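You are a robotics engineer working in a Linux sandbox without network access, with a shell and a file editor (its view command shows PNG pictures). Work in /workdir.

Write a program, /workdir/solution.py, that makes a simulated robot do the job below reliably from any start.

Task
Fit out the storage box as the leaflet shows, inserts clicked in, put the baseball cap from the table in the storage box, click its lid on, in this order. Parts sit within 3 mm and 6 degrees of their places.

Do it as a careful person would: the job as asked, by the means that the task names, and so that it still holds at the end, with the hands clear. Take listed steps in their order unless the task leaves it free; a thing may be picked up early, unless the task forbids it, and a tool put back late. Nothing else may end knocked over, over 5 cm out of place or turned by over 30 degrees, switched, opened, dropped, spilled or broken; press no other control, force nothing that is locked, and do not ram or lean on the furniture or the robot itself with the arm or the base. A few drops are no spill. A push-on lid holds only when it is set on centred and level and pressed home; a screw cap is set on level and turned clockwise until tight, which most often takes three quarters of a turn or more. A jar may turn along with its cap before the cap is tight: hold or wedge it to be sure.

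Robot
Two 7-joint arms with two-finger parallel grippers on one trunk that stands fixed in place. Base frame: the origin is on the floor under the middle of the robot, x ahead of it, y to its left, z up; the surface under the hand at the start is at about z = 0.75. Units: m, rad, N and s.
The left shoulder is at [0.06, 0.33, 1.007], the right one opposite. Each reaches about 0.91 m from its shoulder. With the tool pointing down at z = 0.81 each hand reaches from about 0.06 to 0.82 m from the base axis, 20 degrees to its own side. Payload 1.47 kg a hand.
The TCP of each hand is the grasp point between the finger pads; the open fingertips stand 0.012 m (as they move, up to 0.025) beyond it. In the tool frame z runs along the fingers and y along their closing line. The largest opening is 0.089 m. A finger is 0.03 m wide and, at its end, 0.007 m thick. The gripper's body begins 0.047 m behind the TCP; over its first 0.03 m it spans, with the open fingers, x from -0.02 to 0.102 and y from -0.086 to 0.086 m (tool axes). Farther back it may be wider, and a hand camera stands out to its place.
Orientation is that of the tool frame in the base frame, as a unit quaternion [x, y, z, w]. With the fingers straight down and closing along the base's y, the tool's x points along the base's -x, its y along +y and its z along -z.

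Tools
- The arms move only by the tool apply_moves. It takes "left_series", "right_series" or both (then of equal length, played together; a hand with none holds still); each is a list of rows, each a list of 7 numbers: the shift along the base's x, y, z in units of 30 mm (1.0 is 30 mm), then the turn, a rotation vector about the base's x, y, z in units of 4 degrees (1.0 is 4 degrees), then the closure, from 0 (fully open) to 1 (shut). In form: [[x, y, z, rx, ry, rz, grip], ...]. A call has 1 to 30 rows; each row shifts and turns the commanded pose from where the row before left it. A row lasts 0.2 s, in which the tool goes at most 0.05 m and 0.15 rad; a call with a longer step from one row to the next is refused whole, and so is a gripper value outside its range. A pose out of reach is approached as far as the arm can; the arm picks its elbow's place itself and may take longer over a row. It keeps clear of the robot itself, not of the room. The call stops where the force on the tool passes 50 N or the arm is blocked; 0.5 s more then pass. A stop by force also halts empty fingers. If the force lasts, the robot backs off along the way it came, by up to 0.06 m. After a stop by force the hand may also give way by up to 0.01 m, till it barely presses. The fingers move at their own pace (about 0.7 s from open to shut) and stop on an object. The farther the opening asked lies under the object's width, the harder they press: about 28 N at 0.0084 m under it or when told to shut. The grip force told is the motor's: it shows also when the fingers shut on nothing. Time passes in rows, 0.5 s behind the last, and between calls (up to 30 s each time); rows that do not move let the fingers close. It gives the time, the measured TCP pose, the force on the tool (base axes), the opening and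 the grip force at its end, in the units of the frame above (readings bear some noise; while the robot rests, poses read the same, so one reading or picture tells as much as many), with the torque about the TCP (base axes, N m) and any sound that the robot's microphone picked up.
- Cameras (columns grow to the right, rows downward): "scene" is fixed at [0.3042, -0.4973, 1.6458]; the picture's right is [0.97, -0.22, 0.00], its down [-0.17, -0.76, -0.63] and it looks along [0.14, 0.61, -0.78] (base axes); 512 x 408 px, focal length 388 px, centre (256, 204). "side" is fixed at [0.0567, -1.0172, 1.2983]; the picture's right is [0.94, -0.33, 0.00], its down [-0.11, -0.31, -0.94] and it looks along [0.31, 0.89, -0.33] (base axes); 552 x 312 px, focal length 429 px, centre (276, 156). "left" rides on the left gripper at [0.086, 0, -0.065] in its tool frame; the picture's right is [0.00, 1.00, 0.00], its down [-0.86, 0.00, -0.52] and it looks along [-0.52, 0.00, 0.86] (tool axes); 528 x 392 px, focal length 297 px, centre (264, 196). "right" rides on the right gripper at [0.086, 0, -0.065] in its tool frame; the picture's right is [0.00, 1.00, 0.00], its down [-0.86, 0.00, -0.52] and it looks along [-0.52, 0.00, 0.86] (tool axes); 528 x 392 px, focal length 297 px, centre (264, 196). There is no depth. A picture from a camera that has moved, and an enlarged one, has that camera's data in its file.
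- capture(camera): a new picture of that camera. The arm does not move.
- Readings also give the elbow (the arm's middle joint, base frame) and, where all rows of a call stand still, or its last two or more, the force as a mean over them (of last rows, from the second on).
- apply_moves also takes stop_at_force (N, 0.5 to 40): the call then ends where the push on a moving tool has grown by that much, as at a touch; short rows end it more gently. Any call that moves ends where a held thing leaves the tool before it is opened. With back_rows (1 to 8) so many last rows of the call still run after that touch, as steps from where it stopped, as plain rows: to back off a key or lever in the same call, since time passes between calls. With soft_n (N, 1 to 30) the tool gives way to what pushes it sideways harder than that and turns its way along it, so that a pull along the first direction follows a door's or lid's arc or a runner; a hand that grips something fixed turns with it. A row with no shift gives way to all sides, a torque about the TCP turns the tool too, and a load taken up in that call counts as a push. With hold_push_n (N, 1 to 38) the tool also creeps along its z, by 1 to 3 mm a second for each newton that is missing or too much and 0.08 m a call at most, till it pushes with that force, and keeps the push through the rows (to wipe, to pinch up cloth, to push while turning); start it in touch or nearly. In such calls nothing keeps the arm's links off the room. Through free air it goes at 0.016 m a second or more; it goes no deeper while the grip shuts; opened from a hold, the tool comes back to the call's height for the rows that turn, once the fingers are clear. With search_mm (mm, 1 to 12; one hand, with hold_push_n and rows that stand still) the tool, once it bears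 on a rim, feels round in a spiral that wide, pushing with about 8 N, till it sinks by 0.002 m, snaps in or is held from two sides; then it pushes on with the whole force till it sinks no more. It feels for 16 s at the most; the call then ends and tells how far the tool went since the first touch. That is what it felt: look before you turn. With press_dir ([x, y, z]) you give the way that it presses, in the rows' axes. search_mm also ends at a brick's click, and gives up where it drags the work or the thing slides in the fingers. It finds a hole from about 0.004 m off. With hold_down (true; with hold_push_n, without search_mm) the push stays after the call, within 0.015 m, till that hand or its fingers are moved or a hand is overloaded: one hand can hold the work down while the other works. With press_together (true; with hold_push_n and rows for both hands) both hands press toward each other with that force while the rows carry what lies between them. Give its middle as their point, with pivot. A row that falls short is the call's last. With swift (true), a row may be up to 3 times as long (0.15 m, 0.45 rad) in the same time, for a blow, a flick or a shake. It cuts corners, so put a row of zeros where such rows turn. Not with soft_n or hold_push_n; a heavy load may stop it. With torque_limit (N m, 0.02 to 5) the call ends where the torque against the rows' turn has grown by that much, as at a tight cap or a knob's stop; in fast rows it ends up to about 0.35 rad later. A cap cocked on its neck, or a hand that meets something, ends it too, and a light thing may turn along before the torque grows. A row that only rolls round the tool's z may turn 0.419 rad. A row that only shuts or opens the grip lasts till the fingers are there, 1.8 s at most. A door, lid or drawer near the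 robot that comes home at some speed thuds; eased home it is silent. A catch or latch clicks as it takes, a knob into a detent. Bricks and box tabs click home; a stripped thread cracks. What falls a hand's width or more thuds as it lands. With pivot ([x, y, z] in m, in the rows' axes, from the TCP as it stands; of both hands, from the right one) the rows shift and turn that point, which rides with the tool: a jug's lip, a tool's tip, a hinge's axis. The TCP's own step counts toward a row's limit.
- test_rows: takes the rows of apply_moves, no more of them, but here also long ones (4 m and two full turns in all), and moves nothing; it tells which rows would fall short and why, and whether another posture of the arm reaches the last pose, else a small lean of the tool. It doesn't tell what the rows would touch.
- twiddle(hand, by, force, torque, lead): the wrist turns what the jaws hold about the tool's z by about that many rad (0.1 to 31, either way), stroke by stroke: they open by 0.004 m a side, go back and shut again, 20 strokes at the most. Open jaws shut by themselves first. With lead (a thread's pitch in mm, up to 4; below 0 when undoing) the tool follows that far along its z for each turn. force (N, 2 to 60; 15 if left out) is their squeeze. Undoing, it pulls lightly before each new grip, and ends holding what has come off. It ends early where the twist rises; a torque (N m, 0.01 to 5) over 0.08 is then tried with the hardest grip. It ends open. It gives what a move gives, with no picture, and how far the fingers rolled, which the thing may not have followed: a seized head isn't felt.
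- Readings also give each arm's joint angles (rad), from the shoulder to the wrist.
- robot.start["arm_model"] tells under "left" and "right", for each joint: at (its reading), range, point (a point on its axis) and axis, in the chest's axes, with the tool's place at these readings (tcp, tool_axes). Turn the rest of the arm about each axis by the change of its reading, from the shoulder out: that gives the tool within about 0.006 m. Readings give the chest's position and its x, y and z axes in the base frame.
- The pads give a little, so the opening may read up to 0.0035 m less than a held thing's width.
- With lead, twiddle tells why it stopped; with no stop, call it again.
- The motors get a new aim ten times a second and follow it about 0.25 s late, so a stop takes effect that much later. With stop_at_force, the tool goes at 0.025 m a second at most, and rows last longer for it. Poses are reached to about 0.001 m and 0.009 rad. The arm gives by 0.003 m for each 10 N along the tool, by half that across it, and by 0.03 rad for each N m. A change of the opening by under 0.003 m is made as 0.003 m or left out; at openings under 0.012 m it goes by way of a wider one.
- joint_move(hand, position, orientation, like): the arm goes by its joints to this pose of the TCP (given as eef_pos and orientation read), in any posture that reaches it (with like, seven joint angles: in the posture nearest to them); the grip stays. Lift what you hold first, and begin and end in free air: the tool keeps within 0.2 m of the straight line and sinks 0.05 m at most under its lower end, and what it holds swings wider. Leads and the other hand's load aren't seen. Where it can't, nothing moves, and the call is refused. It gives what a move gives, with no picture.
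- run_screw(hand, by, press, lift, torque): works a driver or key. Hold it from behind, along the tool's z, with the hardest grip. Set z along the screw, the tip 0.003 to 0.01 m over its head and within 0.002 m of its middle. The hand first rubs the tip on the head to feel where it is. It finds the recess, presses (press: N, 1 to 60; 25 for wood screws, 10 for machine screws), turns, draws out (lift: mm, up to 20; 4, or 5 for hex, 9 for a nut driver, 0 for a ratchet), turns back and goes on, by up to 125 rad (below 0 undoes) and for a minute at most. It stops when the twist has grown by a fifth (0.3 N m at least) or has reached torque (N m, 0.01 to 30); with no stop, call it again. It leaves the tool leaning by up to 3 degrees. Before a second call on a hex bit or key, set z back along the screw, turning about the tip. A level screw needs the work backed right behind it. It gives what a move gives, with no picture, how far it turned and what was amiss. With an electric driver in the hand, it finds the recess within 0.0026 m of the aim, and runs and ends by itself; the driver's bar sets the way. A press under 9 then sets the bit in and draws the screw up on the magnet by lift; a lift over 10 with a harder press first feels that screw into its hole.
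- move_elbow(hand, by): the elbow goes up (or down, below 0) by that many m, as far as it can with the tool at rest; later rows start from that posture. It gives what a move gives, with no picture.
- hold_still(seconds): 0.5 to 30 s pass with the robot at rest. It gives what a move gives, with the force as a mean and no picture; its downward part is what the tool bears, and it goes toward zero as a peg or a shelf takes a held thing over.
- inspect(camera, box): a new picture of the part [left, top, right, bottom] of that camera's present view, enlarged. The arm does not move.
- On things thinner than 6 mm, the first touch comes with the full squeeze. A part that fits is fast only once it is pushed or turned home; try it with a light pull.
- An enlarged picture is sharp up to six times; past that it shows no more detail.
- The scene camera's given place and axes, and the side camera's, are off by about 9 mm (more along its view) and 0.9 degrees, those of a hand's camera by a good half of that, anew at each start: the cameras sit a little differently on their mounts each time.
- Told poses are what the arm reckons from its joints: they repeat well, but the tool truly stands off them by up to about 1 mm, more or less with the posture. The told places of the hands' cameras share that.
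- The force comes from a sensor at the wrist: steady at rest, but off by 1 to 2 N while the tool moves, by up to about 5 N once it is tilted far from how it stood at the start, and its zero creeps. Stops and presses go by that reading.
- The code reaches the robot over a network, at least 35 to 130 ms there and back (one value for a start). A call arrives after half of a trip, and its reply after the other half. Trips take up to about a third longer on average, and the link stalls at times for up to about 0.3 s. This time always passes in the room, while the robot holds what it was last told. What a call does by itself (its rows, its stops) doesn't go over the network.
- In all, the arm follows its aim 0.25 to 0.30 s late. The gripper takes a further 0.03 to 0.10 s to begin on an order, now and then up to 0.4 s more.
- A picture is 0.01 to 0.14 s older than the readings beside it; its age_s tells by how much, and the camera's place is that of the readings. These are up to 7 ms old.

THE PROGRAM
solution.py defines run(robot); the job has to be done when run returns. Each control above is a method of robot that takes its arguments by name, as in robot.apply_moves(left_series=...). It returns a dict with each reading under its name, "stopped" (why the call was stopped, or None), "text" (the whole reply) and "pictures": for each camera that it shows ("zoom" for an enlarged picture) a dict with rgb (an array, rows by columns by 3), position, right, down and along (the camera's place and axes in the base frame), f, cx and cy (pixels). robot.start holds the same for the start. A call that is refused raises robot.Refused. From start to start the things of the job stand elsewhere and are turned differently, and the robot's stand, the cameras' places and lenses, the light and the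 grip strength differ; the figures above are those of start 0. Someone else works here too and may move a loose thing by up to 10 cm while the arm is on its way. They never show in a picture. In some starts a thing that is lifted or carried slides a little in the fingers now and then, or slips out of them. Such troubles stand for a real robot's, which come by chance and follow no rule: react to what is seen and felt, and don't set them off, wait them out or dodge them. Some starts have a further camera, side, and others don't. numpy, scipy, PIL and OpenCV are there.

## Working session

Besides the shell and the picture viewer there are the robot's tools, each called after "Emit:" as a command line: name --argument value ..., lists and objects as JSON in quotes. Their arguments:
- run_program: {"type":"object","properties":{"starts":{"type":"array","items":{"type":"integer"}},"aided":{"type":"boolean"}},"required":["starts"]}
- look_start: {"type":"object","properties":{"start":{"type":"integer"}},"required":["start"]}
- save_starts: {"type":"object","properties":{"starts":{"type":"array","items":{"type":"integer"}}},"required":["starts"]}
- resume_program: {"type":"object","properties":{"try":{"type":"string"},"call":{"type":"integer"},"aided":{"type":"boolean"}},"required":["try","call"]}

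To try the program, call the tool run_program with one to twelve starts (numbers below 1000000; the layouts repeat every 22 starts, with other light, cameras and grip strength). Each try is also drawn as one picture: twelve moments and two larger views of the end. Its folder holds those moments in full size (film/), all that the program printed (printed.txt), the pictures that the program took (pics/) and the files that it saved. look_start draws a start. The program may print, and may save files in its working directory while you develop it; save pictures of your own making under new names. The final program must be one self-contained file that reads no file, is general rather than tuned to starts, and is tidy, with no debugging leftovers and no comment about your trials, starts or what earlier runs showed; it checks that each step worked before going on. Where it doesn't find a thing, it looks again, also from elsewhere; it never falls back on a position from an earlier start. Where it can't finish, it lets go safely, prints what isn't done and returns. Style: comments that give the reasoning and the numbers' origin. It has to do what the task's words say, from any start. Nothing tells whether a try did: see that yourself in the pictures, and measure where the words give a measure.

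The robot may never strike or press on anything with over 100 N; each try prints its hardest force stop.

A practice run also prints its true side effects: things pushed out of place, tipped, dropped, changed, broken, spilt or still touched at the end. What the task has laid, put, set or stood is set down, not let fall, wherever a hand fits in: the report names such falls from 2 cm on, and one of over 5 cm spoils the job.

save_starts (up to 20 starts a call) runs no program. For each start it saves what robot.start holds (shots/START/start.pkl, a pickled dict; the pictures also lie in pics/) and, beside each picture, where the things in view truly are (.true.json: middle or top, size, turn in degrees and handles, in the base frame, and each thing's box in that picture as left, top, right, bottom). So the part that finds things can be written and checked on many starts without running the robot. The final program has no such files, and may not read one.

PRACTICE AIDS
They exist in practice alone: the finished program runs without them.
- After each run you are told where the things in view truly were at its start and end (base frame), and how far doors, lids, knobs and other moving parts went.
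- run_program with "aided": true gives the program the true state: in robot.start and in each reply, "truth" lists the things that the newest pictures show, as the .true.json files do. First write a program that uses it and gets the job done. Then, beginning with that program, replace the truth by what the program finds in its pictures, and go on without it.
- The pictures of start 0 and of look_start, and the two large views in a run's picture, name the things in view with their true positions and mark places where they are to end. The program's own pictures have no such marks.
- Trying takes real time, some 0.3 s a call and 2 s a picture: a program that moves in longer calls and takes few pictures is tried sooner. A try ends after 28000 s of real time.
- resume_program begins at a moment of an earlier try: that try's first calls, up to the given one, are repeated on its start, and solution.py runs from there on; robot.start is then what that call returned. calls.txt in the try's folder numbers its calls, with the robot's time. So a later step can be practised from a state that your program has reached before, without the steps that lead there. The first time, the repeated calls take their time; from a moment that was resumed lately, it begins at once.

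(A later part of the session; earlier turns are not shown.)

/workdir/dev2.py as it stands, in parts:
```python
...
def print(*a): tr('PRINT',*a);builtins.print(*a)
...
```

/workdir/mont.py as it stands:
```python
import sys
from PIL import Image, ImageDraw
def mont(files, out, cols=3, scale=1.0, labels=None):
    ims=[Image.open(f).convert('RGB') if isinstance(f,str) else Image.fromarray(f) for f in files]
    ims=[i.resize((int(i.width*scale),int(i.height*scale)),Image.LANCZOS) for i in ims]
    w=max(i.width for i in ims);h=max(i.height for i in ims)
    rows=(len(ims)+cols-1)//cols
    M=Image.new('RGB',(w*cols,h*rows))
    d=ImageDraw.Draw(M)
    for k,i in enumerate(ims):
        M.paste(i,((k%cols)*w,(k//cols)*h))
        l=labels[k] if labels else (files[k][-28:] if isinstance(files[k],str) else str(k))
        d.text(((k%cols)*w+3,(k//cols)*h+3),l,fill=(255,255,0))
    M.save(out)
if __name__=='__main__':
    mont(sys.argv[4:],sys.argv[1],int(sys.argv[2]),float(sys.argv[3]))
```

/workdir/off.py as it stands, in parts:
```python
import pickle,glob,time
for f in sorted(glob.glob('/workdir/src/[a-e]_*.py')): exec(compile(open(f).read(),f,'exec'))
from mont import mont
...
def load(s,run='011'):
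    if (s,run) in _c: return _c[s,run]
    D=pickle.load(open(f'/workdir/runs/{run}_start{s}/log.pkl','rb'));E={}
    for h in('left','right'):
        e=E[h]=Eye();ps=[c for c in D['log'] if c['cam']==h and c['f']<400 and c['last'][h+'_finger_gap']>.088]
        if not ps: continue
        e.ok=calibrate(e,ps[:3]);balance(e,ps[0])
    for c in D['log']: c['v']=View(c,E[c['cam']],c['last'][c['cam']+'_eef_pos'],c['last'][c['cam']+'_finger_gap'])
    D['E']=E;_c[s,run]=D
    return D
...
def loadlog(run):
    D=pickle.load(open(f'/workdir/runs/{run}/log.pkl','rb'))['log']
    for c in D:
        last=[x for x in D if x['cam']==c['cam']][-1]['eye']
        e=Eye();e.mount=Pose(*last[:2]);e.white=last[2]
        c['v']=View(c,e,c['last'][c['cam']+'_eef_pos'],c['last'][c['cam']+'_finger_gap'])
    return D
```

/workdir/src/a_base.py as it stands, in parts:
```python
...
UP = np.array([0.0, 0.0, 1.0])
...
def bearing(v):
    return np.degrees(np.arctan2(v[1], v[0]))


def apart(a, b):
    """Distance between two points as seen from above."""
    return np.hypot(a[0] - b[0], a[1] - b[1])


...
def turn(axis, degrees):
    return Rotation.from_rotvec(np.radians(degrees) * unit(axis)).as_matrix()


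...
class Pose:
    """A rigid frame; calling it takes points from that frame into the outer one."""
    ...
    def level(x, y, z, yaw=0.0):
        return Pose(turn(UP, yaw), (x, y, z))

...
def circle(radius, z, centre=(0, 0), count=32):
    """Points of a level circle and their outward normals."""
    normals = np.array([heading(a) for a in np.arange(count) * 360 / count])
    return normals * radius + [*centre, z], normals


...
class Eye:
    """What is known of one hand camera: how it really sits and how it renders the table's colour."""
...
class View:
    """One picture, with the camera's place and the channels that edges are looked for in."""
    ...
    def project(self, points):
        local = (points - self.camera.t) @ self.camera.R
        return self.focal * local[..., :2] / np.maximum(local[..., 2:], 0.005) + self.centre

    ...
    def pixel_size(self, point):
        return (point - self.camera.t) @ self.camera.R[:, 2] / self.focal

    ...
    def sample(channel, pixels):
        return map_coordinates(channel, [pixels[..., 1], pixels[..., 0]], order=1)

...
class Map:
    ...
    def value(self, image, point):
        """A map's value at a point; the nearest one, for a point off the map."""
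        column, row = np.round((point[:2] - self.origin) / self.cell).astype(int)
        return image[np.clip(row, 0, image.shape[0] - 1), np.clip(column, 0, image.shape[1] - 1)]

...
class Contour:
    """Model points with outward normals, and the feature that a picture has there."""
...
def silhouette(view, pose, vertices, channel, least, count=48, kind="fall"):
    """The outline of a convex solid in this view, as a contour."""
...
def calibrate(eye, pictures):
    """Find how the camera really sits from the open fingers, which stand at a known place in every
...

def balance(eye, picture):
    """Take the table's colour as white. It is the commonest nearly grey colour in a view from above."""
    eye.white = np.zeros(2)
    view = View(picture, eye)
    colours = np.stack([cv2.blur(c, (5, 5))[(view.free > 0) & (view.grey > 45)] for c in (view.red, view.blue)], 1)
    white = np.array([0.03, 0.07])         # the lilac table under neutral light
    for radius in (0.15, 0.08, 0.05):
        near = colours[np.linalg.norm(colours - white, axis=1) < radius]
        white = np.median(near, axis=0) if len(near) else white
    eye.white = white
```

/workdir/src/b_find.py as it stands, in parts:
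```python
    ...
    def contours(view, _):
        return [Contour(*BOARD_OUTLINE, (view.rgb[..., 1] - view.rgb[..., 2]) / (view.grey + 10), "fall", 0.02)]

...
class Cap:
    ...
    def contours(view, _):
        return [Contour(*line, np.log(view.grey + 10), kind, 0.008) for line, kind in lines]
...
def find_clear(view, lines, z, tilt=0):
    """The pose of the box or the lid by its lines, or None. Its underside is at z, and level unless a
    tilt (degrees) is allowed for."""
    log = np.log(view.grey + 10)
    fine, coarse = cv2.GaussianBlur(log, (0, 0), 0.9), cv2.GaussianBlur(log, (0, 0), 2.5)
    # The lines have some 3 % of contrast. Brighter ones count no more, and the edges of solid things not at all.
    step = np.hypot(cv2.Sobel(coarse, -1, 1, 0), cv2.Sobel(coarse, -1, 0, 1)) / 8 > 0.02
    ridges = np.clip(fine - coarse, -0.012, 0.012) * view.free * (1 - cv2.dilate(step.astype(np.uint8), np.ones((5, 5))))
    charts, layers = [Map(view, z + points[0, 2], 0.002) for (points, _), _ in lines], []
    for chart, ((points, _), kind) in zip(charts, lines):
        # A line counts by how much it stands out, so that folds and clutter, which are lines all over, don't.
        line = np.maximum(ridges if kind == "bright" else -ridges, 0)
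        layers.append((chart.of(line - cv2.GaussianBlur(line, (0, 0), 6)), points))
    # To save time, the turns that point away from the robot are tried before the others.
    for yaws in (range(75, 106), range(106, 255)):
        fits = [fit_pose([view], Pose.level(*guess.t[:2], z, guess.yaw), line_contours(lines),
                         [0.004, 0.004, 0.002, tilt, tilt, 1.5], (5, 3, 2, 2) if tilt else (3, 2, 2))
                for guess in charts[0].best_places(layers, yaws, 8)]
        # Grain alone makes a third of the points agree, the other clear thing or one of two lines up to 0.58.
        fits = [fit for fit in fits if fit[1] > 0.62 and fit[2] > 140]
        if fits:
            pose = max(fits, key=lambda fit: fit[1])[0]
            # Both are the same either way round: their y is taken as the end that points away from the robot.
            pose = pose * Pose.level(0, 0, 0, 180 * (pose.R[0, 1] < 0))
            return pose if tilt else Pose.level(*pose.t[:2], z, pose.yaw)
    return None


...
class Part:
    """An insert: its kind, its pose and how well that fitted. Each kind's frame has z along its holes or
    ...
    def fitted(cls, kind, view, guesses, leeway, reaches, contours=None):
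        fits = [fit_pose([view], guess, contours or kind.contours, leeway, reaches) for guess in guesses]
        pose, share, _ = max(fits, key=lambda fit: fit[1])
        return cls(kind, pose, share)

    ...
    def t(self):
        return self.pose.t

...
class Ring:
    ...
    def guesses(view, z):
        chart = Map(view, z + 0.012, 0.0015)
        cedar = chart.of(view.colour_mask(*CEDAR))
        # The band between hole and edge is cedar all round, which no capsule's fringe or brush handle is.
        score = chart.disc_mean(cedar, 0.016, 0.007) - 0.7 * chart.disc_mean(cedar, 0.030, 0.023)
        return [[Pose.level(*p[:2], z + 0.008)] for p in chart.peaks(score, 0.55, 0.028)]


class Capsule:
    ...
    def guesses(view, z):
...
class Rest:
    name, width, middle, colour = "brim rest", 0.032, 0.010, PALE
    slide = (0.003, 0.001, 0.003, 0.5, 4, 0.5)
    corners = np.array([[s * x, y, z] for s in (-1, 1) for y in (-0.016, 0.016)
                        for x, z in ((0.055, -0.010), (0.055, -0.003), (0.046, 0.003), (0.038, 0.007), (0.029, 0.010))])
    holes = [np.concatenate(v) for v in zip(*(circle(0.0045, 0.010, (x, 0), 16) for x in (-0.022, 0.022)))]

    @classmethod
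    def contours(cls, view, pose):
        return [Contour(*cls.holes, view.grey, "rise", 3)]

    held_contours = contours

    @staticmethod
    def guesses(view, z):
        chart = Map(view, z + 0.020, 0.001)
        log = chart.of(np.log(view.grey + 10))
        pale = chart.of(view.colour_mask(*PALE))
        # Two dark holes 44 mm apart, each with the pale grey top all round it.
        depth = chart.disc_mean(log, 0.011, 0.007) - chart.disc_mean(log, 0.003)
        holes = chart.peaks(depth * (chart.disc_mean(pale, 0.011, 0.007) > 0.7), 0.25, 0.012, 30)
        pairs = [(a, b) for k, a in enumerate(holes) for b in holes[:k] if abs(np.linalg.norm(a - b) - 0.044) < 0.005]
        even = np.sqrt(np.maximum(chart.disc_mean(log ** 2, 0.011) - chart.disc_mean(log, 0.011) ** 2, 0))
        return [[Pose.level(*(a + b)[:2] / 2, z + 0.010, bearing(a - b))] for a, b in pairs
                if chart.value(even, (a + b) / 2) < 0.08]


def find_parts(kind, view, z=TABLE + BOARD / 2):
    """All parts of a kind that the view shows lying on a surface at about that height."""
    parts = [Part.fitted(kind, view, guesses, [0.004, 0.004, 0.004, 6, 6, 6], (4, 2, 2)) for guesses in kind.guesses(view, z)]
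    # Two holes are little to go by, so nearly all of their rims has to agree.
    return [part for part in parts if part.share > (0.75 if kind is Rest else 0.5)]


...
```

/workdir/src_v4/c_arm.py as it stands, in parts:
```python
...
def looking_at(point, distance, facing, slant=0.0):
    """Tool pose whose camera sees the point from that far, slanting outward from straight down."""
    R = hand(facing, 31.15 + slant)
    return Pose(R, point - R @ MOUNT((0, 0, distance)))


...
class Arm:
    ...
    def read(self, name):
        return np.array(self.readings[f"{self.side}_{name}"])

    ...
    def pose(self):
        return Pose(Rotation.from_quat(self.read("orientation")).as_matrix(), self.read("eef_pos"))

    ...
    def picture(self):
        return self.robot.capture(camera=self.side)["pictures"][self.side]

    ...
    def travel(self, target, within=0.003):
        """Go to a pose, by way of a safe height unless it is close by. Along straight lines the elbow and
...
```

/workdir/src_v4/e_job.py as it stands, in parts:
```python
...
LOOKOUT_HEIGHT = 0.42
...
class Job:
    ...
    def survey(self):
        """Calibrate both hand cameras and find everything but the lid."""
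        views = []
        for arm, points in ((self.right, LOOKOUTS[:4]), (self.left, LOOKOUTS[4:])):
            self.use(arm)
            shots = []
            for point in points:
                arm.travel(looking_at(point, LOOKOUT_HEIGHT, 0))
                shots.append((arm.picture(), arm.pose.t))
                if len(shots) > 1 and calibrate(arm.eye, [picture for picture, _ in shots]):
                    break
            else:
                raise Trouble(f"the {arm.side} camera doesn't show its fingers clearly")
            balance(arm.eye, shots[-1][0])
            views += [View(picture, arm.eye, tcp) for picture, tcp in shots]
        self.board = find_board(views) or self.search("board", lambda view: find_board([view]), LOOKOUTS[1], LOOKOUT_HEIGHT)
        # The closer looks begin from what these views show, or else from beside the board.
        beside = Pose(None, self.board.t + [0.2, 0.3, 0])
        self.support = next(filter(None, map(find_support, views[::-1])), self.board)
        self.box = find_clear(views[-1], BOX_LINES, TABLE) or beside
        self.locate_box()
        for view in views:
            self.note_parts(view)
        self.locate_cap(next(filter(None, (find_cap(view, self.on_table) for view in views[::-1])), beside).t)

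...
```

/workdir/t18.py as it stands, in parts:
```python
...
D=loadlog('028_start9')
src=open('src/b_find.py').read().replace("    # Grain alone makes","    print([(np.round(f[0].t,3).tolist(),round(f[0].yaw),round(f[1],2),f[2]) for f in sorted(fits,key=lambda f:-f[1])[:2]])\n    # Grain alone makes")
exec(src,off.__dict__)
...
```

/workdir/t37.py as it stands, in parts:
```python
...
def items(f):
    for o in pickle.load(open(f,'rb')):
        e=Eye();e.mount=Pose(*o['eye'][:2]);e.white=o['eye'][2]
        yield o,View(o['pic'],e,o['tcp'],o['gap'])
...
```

View /workdir/v/a.png

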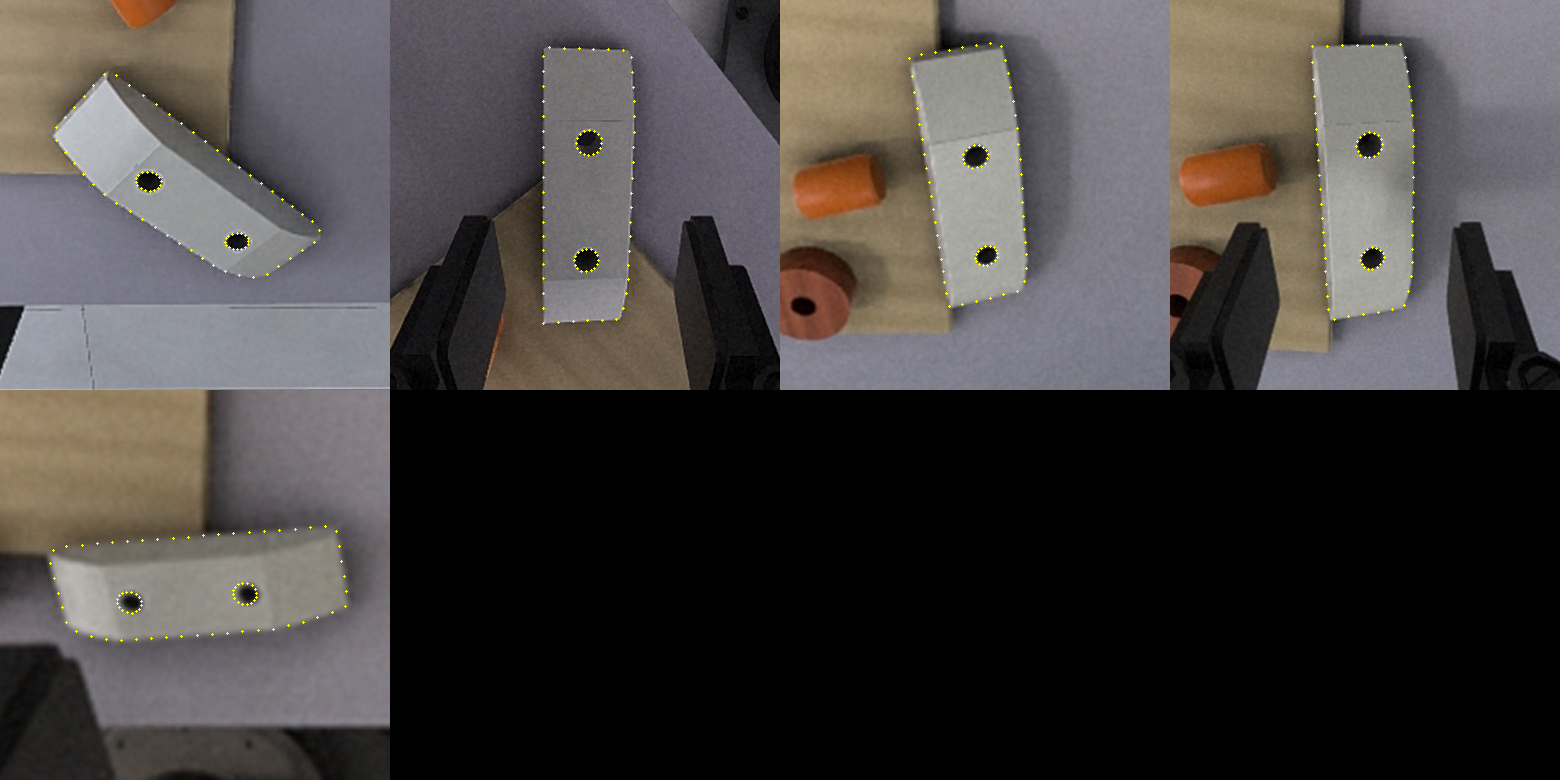

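```bash
cd /workdir; python3 - <<'E'
def sub(f,a,b,n=1):
    s=open(f).read();assert s.count(a)>=1,(f,a);assert n==0 or s.count(a)==n,(f,a,s.count(a));open(f,'w').write(s.replace(a,b))
f='src/b_find.py'
sub(f,'''        return [Contour(*cls.holes, view.grey, "rise", 3)]
''','''        log = np.log(view.grey + 10)
        return [Contour(*cls.holes, log, "rise", 0.03), silhouette(view, pose, cls.corners, log, 0.012, kind="step")]
''')
sub(f,'''        return [[Pose.level(*(a + b)[:2] / 2, z + 0.010, bearing(a - b))] for a, b in pairs
                if chart.value(even, (a + b) / 2) < 0.08]''','''        tops = [Pose.level(*(a + b) / 2, bearing(a - b)) for a, b in pairs if chart.value(even, (a + b) / 2) < 0.08]
        # With one side on the board's edge it is rolled by up to 22 degrees.
        return [[top * Pose(turn([1, 0, 0], roll)) * Pose(None, -0.010 * UP) for roll in (0, -18, 18)] for top in tops]''')
sub(f,'''    slide = (0.003, 0.001, 0.003, 0.5, 4, 0.5)''','''    slide = (0.003, 0.001, 0.003, 3, 4, 0.5)''')
E
cat > t39.py <<'E'
from t37 import *
E=[]
for o,v in items('rests.pkl'):
    l=o['l'];P=[Part.fitted(Rest, v, g, [0.004, 0.004, 0.004, 6, 6, 6], (4, 2, 2)) for g in Rest.guesses(v,.754)]
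    g=[p for p in P if apart(p.t,l['centre'])<.015];b=[(np.round(p.t[:2],2),round(p.share,2)) for p in P if p not in g and p.share>.5]
    if g: p=max(g,key=lambda p:p.share);e=(p.t-l['centre'])*1e3;E.append(np.r_[e,p.share,p.pose.tilt-l['tilt']])
    if not g or b or p.share<.8 or np.abs(e[:2]).max()>2.5 or abs(E[-1][4])>3.5: print(o['run'],o['k'],o['tag'][-25:],'h%.2f'%v.camera.t[2],l['centre'],l['tilt'],g and E[-1],b,flush=True)
E=np.array(E);print(len(E),E.mean(0),E.std(0))
E
python3 t37.py Rest & python3 t39.py; wait
```

```text
037_start0 11 fetch/seek/search/look_at h1.00 [0.39, -0.218, 0.768] 0 [1.12 0.25 0.76 0.69 1.26] []
037_start0 16 fetch/seek/search/look_at h1.00 [0.465, 0.041, 0.768] 0 [ 0.38 -0.52  0.53  0.71  0.85] []
037_start0 43 te_support/search/look_at h1.11 [0.557, 0.4, 0.765] 0 [ 0.48 -0.29  1.32  0.79  2.85] []
037_start0 45 te_support/search/look_at h1.11 [0.563, 0.394, 0.765] 0 [ 1.11 -0.37  1.62  0.78  3.01] []
037_start0 50 put_cap/look_at h1.18 [0.563, 0.394, 0.765] 0 [] [(array([0.91, 0.48]), np.float64(0.52))]
037_start0 56 se_lid/lid_on_box/look_at h1.18 [0.56, 0.396, 0.765] 0 [] []
037_start0 66 se_lid/lid_on_box/look_at h1.18 [0.561, 0.396, 0.765] 0 [] []
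037_start1 0 survey h1.17 [0.441, -0.383, 0.768] 0 [-1.14  0.47 -1.22  0.76  5.61] []
037_start1 12 fetch/seek/search/look_at h0.99 [0.441, -0.383, 0.768] 0 [-0.03  1.35 -0.59  0.79  7.44] []
037_start1 14 fetch/seek/search/look_at h1.00 [0.466, 0.001, 0.768] 0 [-0.02  0.96  1.13  0.72  2.28] []
037_start1 15 insert/fetch/pick h0.92 [0.466, 0.001, 0.768] 0 [] []
037_start1 54 put_cap/look_at h1.18 [0.575, 0.199, 0.765] 0 [] []
037_start1 61 se_lid/lid_on_box/look_at h1.18 [0.573, 0.201, 0.765] 0 [] []
037_start2 0 survey h1.17 [0.334, -0.244, 0.768] 0 [-6.27  1.85 -3.04  0.69  4.41] []
brim rest 34 mean [ 0.    0.36 -0.4   0.93 -0.02] sd [0.53 0.52 0.45 0.05 0.43]
037_start3 53 put_cap/look_at h1.17 [0.522, 0.35, 0.765] 0 [] []
037_start3 59 se_lid/lid_on_box/look_at h1.17 [0.522, 0.351, 0.765] 0 [] []
040_start24 0 survey h1.17 [0.334, -0.244, 0.768] 0 [ 0.82  2.53 -2.09  0.84  2.47] []
040_start24 11 fetch/seek/search/look_at h1.00 [0.334, -0.244, 0.768] 0 [ 0.93 -0.23  2.03  0.72  4.15] []
040_start24 12 fetch/seek/search/look_at h1.21 [0.334, -0.244, 0.768] 0 [ 0.81 -1.1   5.93  0.76  6.89] []
040_start24 14 fetch/seek/search/look_at h0.97 [0.334, -0.244, 0.768] 0 [-4.08  1.21 -6.3   0.86  1.68] []
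040_start24 15 insert/fetch/pick h0.93 [0.334, -0.244, 0.768] 0 [ 0.02 -0.17  0.92  0.78  1.28] []
040_start24 37 fetch/seek/search/look_at h1.00 [0.512, 0.346, 0.765] 0 [ 0.52 -0.57  0.65  0.71  2.53] []
040_start24 51 te_support/search/look_at h1.11 [0.514, 0.346, 0.765] 0 [ 1.09 -1.68  2.69  0.72  5.23] []
040_start24 53 te_support/search/look_at h1.11 [0.519, 0.337, 0.765] 0 [-0.51 -1.72  1.59  0.65 12.5 ] []
040_start24 56 put_cap/look_at h1.18 [0.519, 0.337, 0.765] 0 [] []
040_start24 62 se_lid/lid_on_box/look_at h1.20 [0.526, 0.337, 0.765] 0 [] []
040_start26 2 survey h1.17 [0.37, -0.305, 0.768] 10 [-1.26 -3.35 -4.66  0.99 -1.52] []
040_start26 14 fetch/seek/search/look_at h0.97 [0.37, -0.305, 0.768] 10 [-0.66  0.24 -2.06  0.99 -0.08] [(array([ 0.15, -0.31]), np.float64(0.54))]
040_start26 72 put_cap/look_at h1.17 [0.561, 0.299, 0.765] 0 [] []
040_start26 78 se_lid/lid_on_box/look_at h1.20 [0.567, 0.3, 0.765] 0 [] []
040_start28 12 fetch/seek/search/look_at h0.97 [0.355, -0.436, 0.765] 15 [ 0.29  0.74  1.41  0.78 -1.1 ] [(array([ 0.1 , -0.38]), np.float64(0.55))]
040_start28 14 fetch/seek/search/look_at h1.01 [0.407, -0.029, 0.768] 0 [0.24 1.14 0.84 0.76 2.26] []
040_start28 15 insert/fetch/pick h0.92 [0.407, -0.029, 0.768] 0 [] []
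040_start28 51 put_cap/look_at h1.18 [0.486, 0.193, 0.765] 0 [] []
040_start28 57 se_lid/lid_on_box/look_at h1.20 [0.492, 0.193, 0.765] 0 [] []
040_start30 0 survey h1.17 [0.456, -0.418, 0.768] 0 [-1.41  0.62 -3.67  0.76  8.42] []
040_start30 13 fetch/seek/search/look_at h1.20 [0.456, -0.418, 0.768] 0 [-0.09 -4.84 -6.03  0.79  1.98] []
040_start30 14 fetch/seek/search/look_at h1.00 [0.456, -0.418, 0.768] 0 [-0.73 -0.34 -2.5   0.74  2.14] []
040_start30 15 sert/fetch/set_aside/pick h0.93 [0.456, -0.418, 0.768] 0 [-0.38 -0.12 -1.79  0.79  0.51] []
040_start30 16 fetch/seek/search/look_at h1.00 [0.477, -0.029, 0.768] 0 [ 0.54  0.74 -0.31  0.72  4.89] []
040_start30 17 fetch/seek/search/look_at h1.21 [0.477, -0.029, 0.768] 0 [-1.63 -1.24  3.77  0.75  7.85] []
040_start30 21 fetch/seek/search/look_at h1.00 [0.477, -0.029, 0.768] 0 [-0.28  0.45 -0.28  0.8   5.7 ] []
040_start30 22 insert/fetch/pick h0.92 [0.477, -0.029, 0.768] 0 [] []
040_start30 66 put_cap/look_at h1.18 [0.565, 0.199, 0.765] 0 [] []
040_start30 72 se_lid/lid_on_box/look_at h1.20 [0.57, 0.199, 0.765] 0 [] []
040_start31 0 survey h1.17 [0.294, -0.309, 0.768] 0 [-2.51  1.27 -6.27  0.84  4.27] []
040_start31 11 fetch/seek/search/look_at h0.96 [0.294, -0.309, 0.768] 0 [-1.77 -0.21 -1.93  0.85  1.6 ] [(array([ 0.14, -0.3 ]), np.float64(0.59))]
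040_start32 0 survey h1.17 [0.31, -0.295, 0.768] 0 [-0.59  1.49 -1.34  0.76  3.54] []
040_start32 11 fetch/seek/search/look_at h0.96 [0.31, -0.295, 0.768] 0 [-0.77  0.88 -0.89  0.74  2.42] [(array([ 0.14, -0.3 ]), np.float64(0.52))]
040_start32 32 fetch/seek/search/look_at h1.01 [0.462, 0.252, 0.765] 0 [ 0.49 -0.4   0.08  0.76  1.69] []
040_start32 46 te_support/search/look_at h1.12 [0.462, 0.252, 0.765] 0 [0.72 0.72 1.92 0.76 3.29] []
040_start32 48 te_support/search/look_at h1.12 [0.469, 0.247, 0.765] 0 [0.03 0.79 1.68 0.78 4.27] []
040_start32 51 put_cap/look_at h1.19 [0.469, 0.247, 0.765] 0 [] []
040_start34 13 sert/fetch/set_aside/pick h0.90 [0.329, -0.372, 0.768] 0 [] []
040_start34 15 insert/fetch/pick h0.93 [0.386, 0.002, 0.768] 0 [] []
040_start34 48 put_cap/look_at h1.19 [0.473, 0.202, 0.765] 0 [] []
040_start34 54 se_lid/lid_on_box/look_at h1.21 [0.48, 0.202, 0.765] 0 [] []
040_start36 0 survey h1.18 [0.32, -0.249, 0.768] 11 [-0.87 -0.4  -1.87  0.71  5.2 ] []
040_start36 12 fetch/seek/search/look_at h1.19 [0.32, -0.249, 0.768] 11 [ -2.53  -2.52 -11.86   0.69  -2.57] []
040_start36 16 fetch/seek/search/look_at h0.98 [0.32, -0.249, 0.768] 11 [-0.98  0.83 -3.11  0.8  -1.12] [(array([ 0.14, -0.3 ]), np.float64(0.54))]
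040_start36 17 insert/fetch/pick h0.91 [0.32, -0.249, 0.768] 11 [ 0.04  0.18 -1.    0.76  0.68] []
040_start36 48 te_support/search/look_at h1.10 [0.497, 0.26, 0.765] 0 [0.34 0.52 3.19 0.74 5.91] []
040_start36 50 te_support/search/look_at h1.10 [0.503, 0.252, 0.765] 0 [-0.05  0.67  2.92  0.74  5.37] []
040_start36 53 put_cap/look_at h1.17 [0.503, 0.252, 0.765] 0 [] []
040_start36 88 se_lid/lid_on_box/look_at h1.19 [0.507, 0.252, 0.765] 0 [] []
040_start38 0 survey h1.17 [0.432, -0.236, 0.766] 9 [-0.06 -0.11  3.63  0.78 -0.61] []
040_start38 11 fetch/seek/search/look_at h1.00 [0.432, -0.236, 0.766] 9 [-0.09 -0.03  0.55  0.79  0.76] []
040_start38 12 fetch/seek/search/look_at h1.20 [0.432, -0.236, 0.766] 9 [-0.07 -0.25 -0.69  0.75  3.97] []
040_start38 37 fetch/seek/search/look_at h1.00 [0.524, 0.39, 0.765] 0 [-0.14  1.1   0.55  0.74  2.46] []
040_start38 51 te_support/search/look_at h1.11 [0.523, 0.39, 0.765] 0 [1.41 0.7  2.01 0.76 4.17] []
040_start38 53 te_support/search/look_at h1.11 [0.529, 0.384, 0.765] 0 [1.29 0.88 2.39 0.76 4.4 ] []
040_start38 56 put_cap/look_at h1.18 [0.529, 0.384, 0.765] 0 [] []
040_start38 79 se_lid/lid_on_box/look_at h1.20 [0.534, 0.385, 0.765] 0 [] []
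040_start38 80 se_lid/lid_on_box/look_at h1.20 [0.534, 0.38, 0.765] 0 [] [(array([0.89, 0.6 ]), np.float64(0.51))]
040_start40 15 fetch/seek/search/look_at h1.00 [0.371, -0.211, 0.768] 0 [] []
040_start40 16 fetch/seek/search/look_at h1.20 [0.371, -0.211, 0.768] 0 [] []
040_start40 20 insert/fetch/pick h0.93 [0.371, -0.211, 0.768] 0 [] []
040_start40 41 fetch/seek/search/look_at h1.00 [0.528, 0.392, 0.765] 0 [] []
040_start40 55 te_support/search/look_at h1.11 [0.529, 0.391, 0.765] 0 [] []
040_start40 57 te_support/search/look_at h1.11 [0.535, 0.385, 0.765] 0 [] []
040_start40 62 put_cap/look_at h1.18 [0.535, 0.385, 0.765] 0 [] []
040_start40 72 se_lid/lid_on_box/look_at h1.20 [0.541, 0.386, 0.765] 0 [] []
040_start40 73 se_lid/lid_on_box/look_at h1.20 [0.54, 0.385, 0.765] 0 [] []
040_start42 0 survey h1.16 [0.352, -0.222, 0.768] 0 [ 1.57  3.3  -3.96  0.77  4.21] []
040_start42 11 fetch/seek/search/look_at h1.00 [0.352, -0.222, 0.768] 0 [2.11 0.06 1.07 0.7  6.56] []
040_start42 12 fetch/seek/search/look_at h1.20 [0.352, -0.222, 0.768] 0 [ 2.4  -1.93  3.34  0.76  8.21] []
040_start42 38 te_support/search/look_at h1.11 [0.455, 0.399, 0.765] 0 [ 3.01 -1.29  2.83  0.78  3.93] []
040_start42 40 te_support/search/look_at h1.11 [0.461, 0.391, 0.765] 0 [ 3.31 -0.95  3.87  0.76  4.08] []
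040_start42 43 put_cap/look_at h1.18 [0.461, 0.391, 0.765] 0 [] []
040_start42 50 se_lid/lid_on_box/look_at h1.20 [0.467, 0.391, 0.765] 0 [] []
040_start42 51 se_lid/lid_on_box/look_at h1.20 [0.468, 0.392, 0.765] 0 [] []
040_start43 0 survey h1.16 [0.359, -0.224, 0.765] 22 [-0.61  0.94  0.5   0.76 -5.31] []
99 [-0.08  0.02 -0.51  0.84  2.02] [1.25 1.16 2.4  0.09 2.66]
```

```bash
cd /workdir; cat > t38.py <<'E'
from t37 import *
ims=[];C={}
for o,v in items('rests.pkl'):
    l=o['l'];P=Pose.level(*l['centre'],l['yaw']);u=v.project(P([[x,y,.01] for x in(-.01,0,.01) for y in(-.006,0,.006)]))
    if 'cap' not in o['tag'] and 'lid' not in o['tag']: C.setdefault(o['run'],[]).append([v.sample(c,u).mean() for c in(v.red,v.blue)])
    if (o['run'][4:],o['k']) not in (('start40',15),('start40',16),('start42',11),('start24',11),('start0',11),('start1',12),('start30',16),('start32',32)) : continue
    p=Part.fitted(Rest,v,[P],[.004,.004,.004,6,6,6],(4,2,2))
    u=v.project(p.t);k=390/(.14/v.pixel_size(p.t));im=cv2.warpAffine(v.rgb*1.4,np.array([[k,0,195-k*u[0]],[0,k,195-k*u[1]]]),(390,390),flags=cv2.INTER_CUBIC).clip(0,255).astype('u1')
    for c in Rest.contours(v,p.pose):
        for q in v.project(p.pose(c.points)): cv2.circle(im,tuple(np.round((q-u)*k+195).astype(int).tolist()),1,(255,255,0),-1)
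    ims.append(im)
ims+=[ims[0]*0]*8
cv2.imwrite('v/a.png',np.vstack([np.hstack(ims[:4]),np.hstack(ims[4:8])])[...,::-1])
for r,c in C.items(): print(r,np.min(c,0),np.max(c,0))
E
python3 t38.py
```

```text
037_start0 [-0.05 -0.1 ] [-0.01 -0.07]
037_start1 [-0.02 -0.11] [-0.02 -0.1 ]
037_start2 [ 0.01 -0.07] [ 0.01 -0.07]
037_start3 [-0.05 -0.12] [-0.02 -0.08]
040_start24 [-0.04 -0.1 ] [-0.02 -0.08]
040_start26 [-0.03 -0.11] [-0.01 -0.1 ]
040_start28 [-0.04 -0.11] [-0.02 -0.09]
040_start30 [-0.06 -0.12] [-0.01 -0.06]
040_start31 [-0.02 -0.11] [-0.02 -0.11]
040_start32 [-0.03 -0.11] [-0.02 -0.09]
040_start34 [-0.02 -0.13] [-0.02 -0.1 ]
040_start36 [-0.03 -0.1 ] [-0.01 -0.09]
040_start38 [-0.03 -0.11] [-0.01 -0.1 ]
040_start40 [-0.05 -0.1 ] [-0.01  0.01]
040_start42 [-0.07 -0.1 ] [-0.02 -0.06]
040_start43 [-0.04 -0.1 ] [-0.04 -0.1 ]
```

View /workdir/v/a.png

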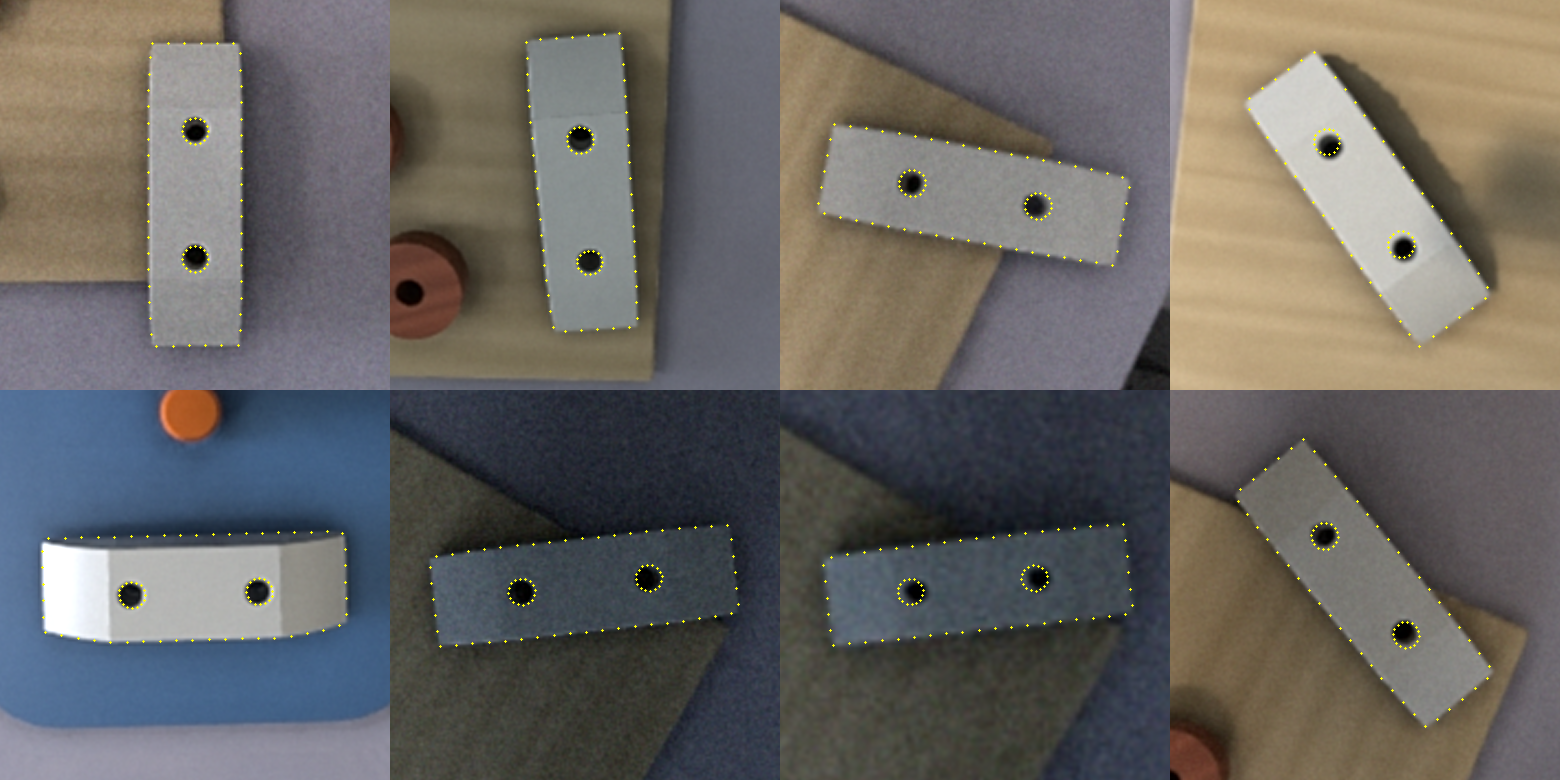

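```bash
cd /workdir; sed -i 's/Contour(\*cls.holes, log, "rise", 0.03)/Contour(*cls.holes, view.grey, "rise", 1.5)/' src/b_find.py; cat > t40.py <<'E'
from off import *
import os
for run in sorted(os.path.basename(p) for p in glob.glob('runs/040_*')):
    D=loadlog(run);o=run
    for h in('left','right'):
        C=[]
        for c in D:
            v=c['v']
            if c['cam']!=h or v.camera.t[2]<.98 or c['last'][h+'_finger_gap']<.08: continue
            m=(v.free>0)&(v.grey>25)&(np.abs(v.red)<.12)&(np.abs(v.blue-.03)<.17)
            if m.mean()>.3: C.append([np.median(v.red[m]),np.median(v.blue[m])])
        o+=' %s white %s blue %s'%(h[0],c['eye'][2] if 0 else [x for x in D if x['cam']==h][-1]['eye'][2],np.percentile(np.array(C)[:,1],[0,50,100]))
    print(o)
    if run.endswith('40'): cv2.imwrite('v/a.png',np.vstack([np.hstack([D[k]['rgb'] for k in ks]) for ks in((0,2,3),(4,15,16))])[...,::-1]);print([(c['cam'],c['tag']) for c in D[:6]])
E
python3 t40.py
```

```text
040_start24 l white [0.04 0.07] blue [-0.    0.    0.01] r white [0.04 0.06] blue [-0.01 -0.   -0.  ]
040_start26 l white [0.05 0.12] blue [-0.01 -0.   -0.  ] r white [0.01 0.11] blue [-0.01 -0.    0.  ]
040_start28 l white [0.03 0.05] blue [-0.  0.  0.] r white [0.02 0.07] blue [-0. -0.  0.]
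040_start30 l white [0.06 0.05] blue [-0.01  0.    0.02] r white [0.02 0.08] blue [-0.    0.    0.02]
040_start31 l white [0.09 0.08] blue [-0.    0.    0.01] r white [0.06 0.1 ] blue [-0.01 -0.   -0.  ]
040_start32 l white [0.01 0.09] blue [-0.02 -0.01  0.  ] r white [0.03 0.09] blue [-0.01 -0.    0.  ]
040_start34 l white [0.01 0.1 ] blue [-0.01 -0.    0.  ] r white [-0.03  0.12] blue [-0.02 -0.    0.  ]
040_start36 l white [-0.06  0.15] blue [-0.01  0.    0.01] r white [-0.05  0.15] blue [-0. -0.  0.]
040_start38 l white [-0.04  0.16] blue [-0.04 -0.    0.  ] r white [0.02 0.12] blue [-0.01 -0.01  0.  ]
040_start40 l white [-0.09  0.09] blue [-0.    0.1   0.11] r white [0.02 0.13] blue [-0.01 -0.01 -0.  ]
[('right', 'survey'), ('right', 'survey'), ('left', 'survey'), ('left', 'survey'), ('left', 'survey/locate_box/search/look_at'), ('left', 'survey/locate_cap/search/look_at')]
040_start42 l white [0.07 0.02] blue [-0.01  0.    0.02] r white [-0.03  0.08] blue [-0.01 -0.   -0.  ]
040_start43 l white [0.01 0.05] blue [-0.03 -0.    0.01] r white [0.05 0.05] blue [-0.02 -0.01 -0.  ]
```

View /workdir/v/a.png

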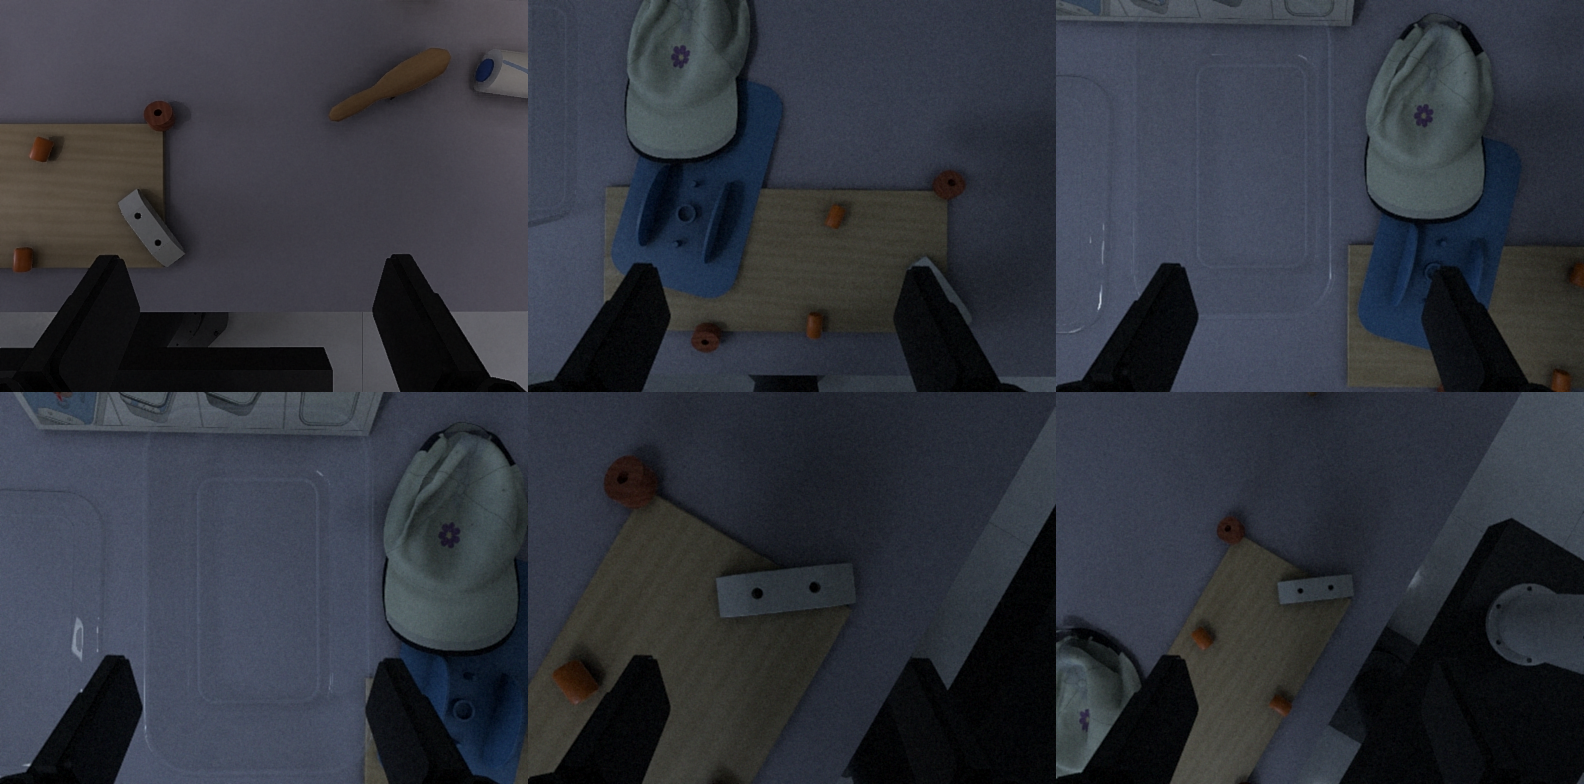

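```bash
cd /workdir; cat > ed.py <<'E'
def sub(f,a,b,n=1):
    f='/workdir/src/'+{'a':'a_base','b':'b_find','c':'c_arm','d':'d_plan','e':'e_job'}[f]+'.py'
    s=open(f).read();assert s.count(a)>=1,(f,a);assert n==0 or s.count(a)==n,(f,a,s.count(a));open(f,'w').write(s.replace(a,b))
def between(f,a,b,new):
    f='/workdir/src/'+{'a':'a_base','b':'b_find','c':'c_arm','d':'d_plan','e':'e_job'}[f]+'.py'
    s=open(f).read();assert s.count(a)==1,(a,s.count(a));i=s.index(a);j=s.index(b,i) if b else len(s);open(f,'w').write(s[:i]+new+s[j:])
E
python3 - <<'E'
from ed import *
between('a','def balance(eye, picture):',None,'''def balance(eye, pictures):
    """Take the table's colour as white: in views from above it is by far the commonest nearly grey one."""
    views = [View(picture, Eye()) for picture in pictures]
    colours = np.concatenate([np.stack([cv2.blur(c, (5, 5))[view.free > 0] for c in (view.red, view.blue)], 1) for view in views])
    # The cameras' casts are up to 0.15 either way; the lilac table itself lies at (0.03, 0.08).
    counts, reds, blues = np.histogram2d(*colours.T, bins=50, range=[(-0.22, 0.28), (-0.17, 0.33)])
    red, blue = np.unravel_index(cv2.GaussianBlur(counts, (0, 0), 1.5).argmax(), counts.shape)
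    eye.white = np.median(colours[np.linalg.norm(colours - [reds[red], blues[blue]], axis=1) < 0.05], axis=0)
''')
sub('e','''            shots = []
            for point in points:
                arm.travel(looking_at(point, LOOKOUT_HEIGHT, 0))
                shots.append((arm.picture(), arm.pose.t))
                if len(shots) > 1 and calibrate(arm.eye, [picture for picture, _ in shots]):
                    break
''','''            pictures, places = [], []
            for point in points:
                arm.travel(looking_at(point, LOOKOUT_HEIGHT, 0))
                pictures.append(arm.picture())
                places.append(arm.pose.t)
                if len(pictures) > 1 and calibrate(arm.eye, pictures):
                    break
''')
sub('e','''            balance(arm.eye, shots[-1][0])
            views += [View(picture, arm.eye, tcp) for picture, tcp in shots]''','''            balance(arm.eye, pictures)
            views += [View(picture, arm.eye, tcp) for picture, tcp in zip(pictures, places)]''')
sub('b','''    # Two holes are little to go by, so nearly all of their rims has to agree.
    return [part for part in parts if part.share > (0.75 if kind is Rest else 0.5)]''','''    # Any step counts for the rest's outline, so more of it has to agree: screw holes in the robot's stand reach 0.6.
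    return [part for part in parts if part.share > (0.7 if kind is Rest else 0.5)]''')
E
sed -i 's/balance(e,ps\[0\])/balance(e,ps[:2])/' off.py
cat > t41.py <<'E'
from off import *
import os
for p in sorted(glob.glob('runs/0[34]*/log.pkl')):
    D=pickle.load(open(p,'rb'));D=D['log'] if isinstance(D,dict) else D;o=p[5:16]
    for h in('left','right'):
        ps=[c for c in D if c['cam']==h and c.get('tag')=='survey']
        if ps: e=Eye();balance(e,ps);o+=' %s'%(e.white-[x for x in D if x['cam']==h][-1]['eye'][2])
    if len(o)>12: print(o)
E
python3 t41.py; sed -i "s/if not g or b or p.share<.8 or np.abs(e\[:2\]).max()>2.5 or abs(E\[-1\]\[4\])>3.5/if not any(x in o['tag'] for x in('pick','put_cap','lid')) and 'start40' not in o['run'] and (not g or b or p.share<.8 or np.abs(e[:2]).max()>3.5 or abs(E[-1][4])>4.5)/" t39.py; python3 t37.py Rest & python3 t39.py; wait
```

```text
037_start0/ [-0.  0.] [ 0. -0.]
037_start1/ [-0.  0.] [ 0. -0.]
037_start2/ [-0.  0.] [0.04 0.03]
037_start3/ [-0.  0.] [-0. -0.]
040_start24 [-0.  0.] [ 0. -0.]
040_start26 [-0. -0.] [ 0. -0.]
040_start28 [-0.  0.] [-0.  0.]
040_start30 [-0.  0.] [-0.01  0.01]
040_start31 [0. 0.] [ 0. -0.]
040_start32 [-0. -0.] [ 0. -0.]
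040_start34 [-0. -0.] [ 0. -0.]
040_start36 [-0.  0.] [ 0. -0.]
040_start38 [ 0. -0.] [ 0. -0.]
040_start40 [-0.    0.11] [ 0. -0.]
040_start42 [-0.  0.] [-0. -0.]
040_start43 [-0.  0.] [ 0. -0.]
037_start2 0 survey h1.17 [0.334, -0.244, 0.768] 0 [-5.79  3.56 -7.04  0.72  4.26] []
brim rest 34 mean [ 0.    0.36 -0.37  0.95  0.  ] sd [0.53 0.53 0.48 0.04 0.42]
040_start24 11 fetch/seek/search/look_at h1.00 [0.334, -0.244, 0.768] 0 [-0.4  -0.65  1.12  0.79  0.96] []
040_start24 12 fetch/seek/search/look_at h1.21 [0.334, -0.244, 0.768] 0 [-0.41 -1.55  0.2   0.81  5.73] []
040_start24 14 fetch/seek/search/look_at h0.97 [0.334, -0.244, 0.768] 0 [-3.96  1.19 -6.1   0.93  1.53] []
040_start24 51 te_support/search/look_at h1.11 [0.514, 0.346, 0.765] 0 [ 1.01 -1.09  2.13  0.79  2.82] []
040_start24 53 te_support/search/look_at h1.11 [0.519, 0.337, 0.765] 0 [-0.73 -1.18  0.61  0.71 11.54] []
040_start26 2 survey h1.17 [0.37, -0.305, 0.768] 10 [-1.39 -3.67 -5.14  1.   -1.87] []
040_start26 14 fetch/seek/search/look_at h0.97 [0.37, -0.305, 0.768] 10 [-0.6   0.17 -1.9   1.   -0.34] [(array([ 0.15, -0.31]), np.float64(0.56))]
040_start28 12 fetch/seek/search/look_at h0.97 [0.355, -0.436, 0.765] 15 [-0.64  0.77 -0.94  0.95  0.35] [(array([ 0.11, -0.38]), np.float64(0.55))]
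040_start30 13 fetch/seek/search/look_at h1.20 [0.456, -0.418, 0.768] 0 [-0.26 -5.18 -7.02  0.89  2.27] []
040_start30 17 fetch/seek/search/look_at h1.21 [0.477, -0.029, 0.768] 0 [-0.52 -0.55 -1.56  0.79  6.79] []
040_start31 11 fetch/seek/search/look_at h0.96 [0.294, -0.309, 0.768] 0 [-1.65 -0.   -1.57  0.99  0.69] [(array([ 0.13, -0.3 ]), np.float64(0.61))]
040_start32 11 fetch/seek/search/look_at h0.96 [0.31, -0.295, 0.768] 0 [-0.44  1.1  -0.53  0.78  1.48] [(array([ 0.14, -0.3 ]), np.float64(0.55))]
040_start36 12 fetch/seek/search/look_at h1.19 [0.32, -0.249, 0.768] 11 [-2.11 -2.24 -9.7   0.75 -1.27] []
040_start36 16 fetch/seek/search/look_at h0.98 [0.32, -0.249, 0.768] 11 [-0.68  0.47 -2.3   0.89  0.25] [(array([ 0.14, -0.3 ]), np.float64(0.54))]
040_start36 48 te_support/search/look_at h1.10 [0.497, 0.26, 0.765] 0 [ 0.42 -1.08  2.97  0.78  2.41] []
040_start36 50 te_support/search/look_at h1.10 [0.503, 0.252, 0.765] 0 [-0.09  0.09  2.65  0.79  2.96] []
040_start42 12 fetch/seek/search/look_at h1.20 [0.352, -0.222, 0.768] 0 [ 1.74 -1.65  2.1   0.8   6.67] []
99 [-0.11 -0.04 -0.65  0.93  1.03] [1.14 1.15 2.04 0.08 1.77]
```

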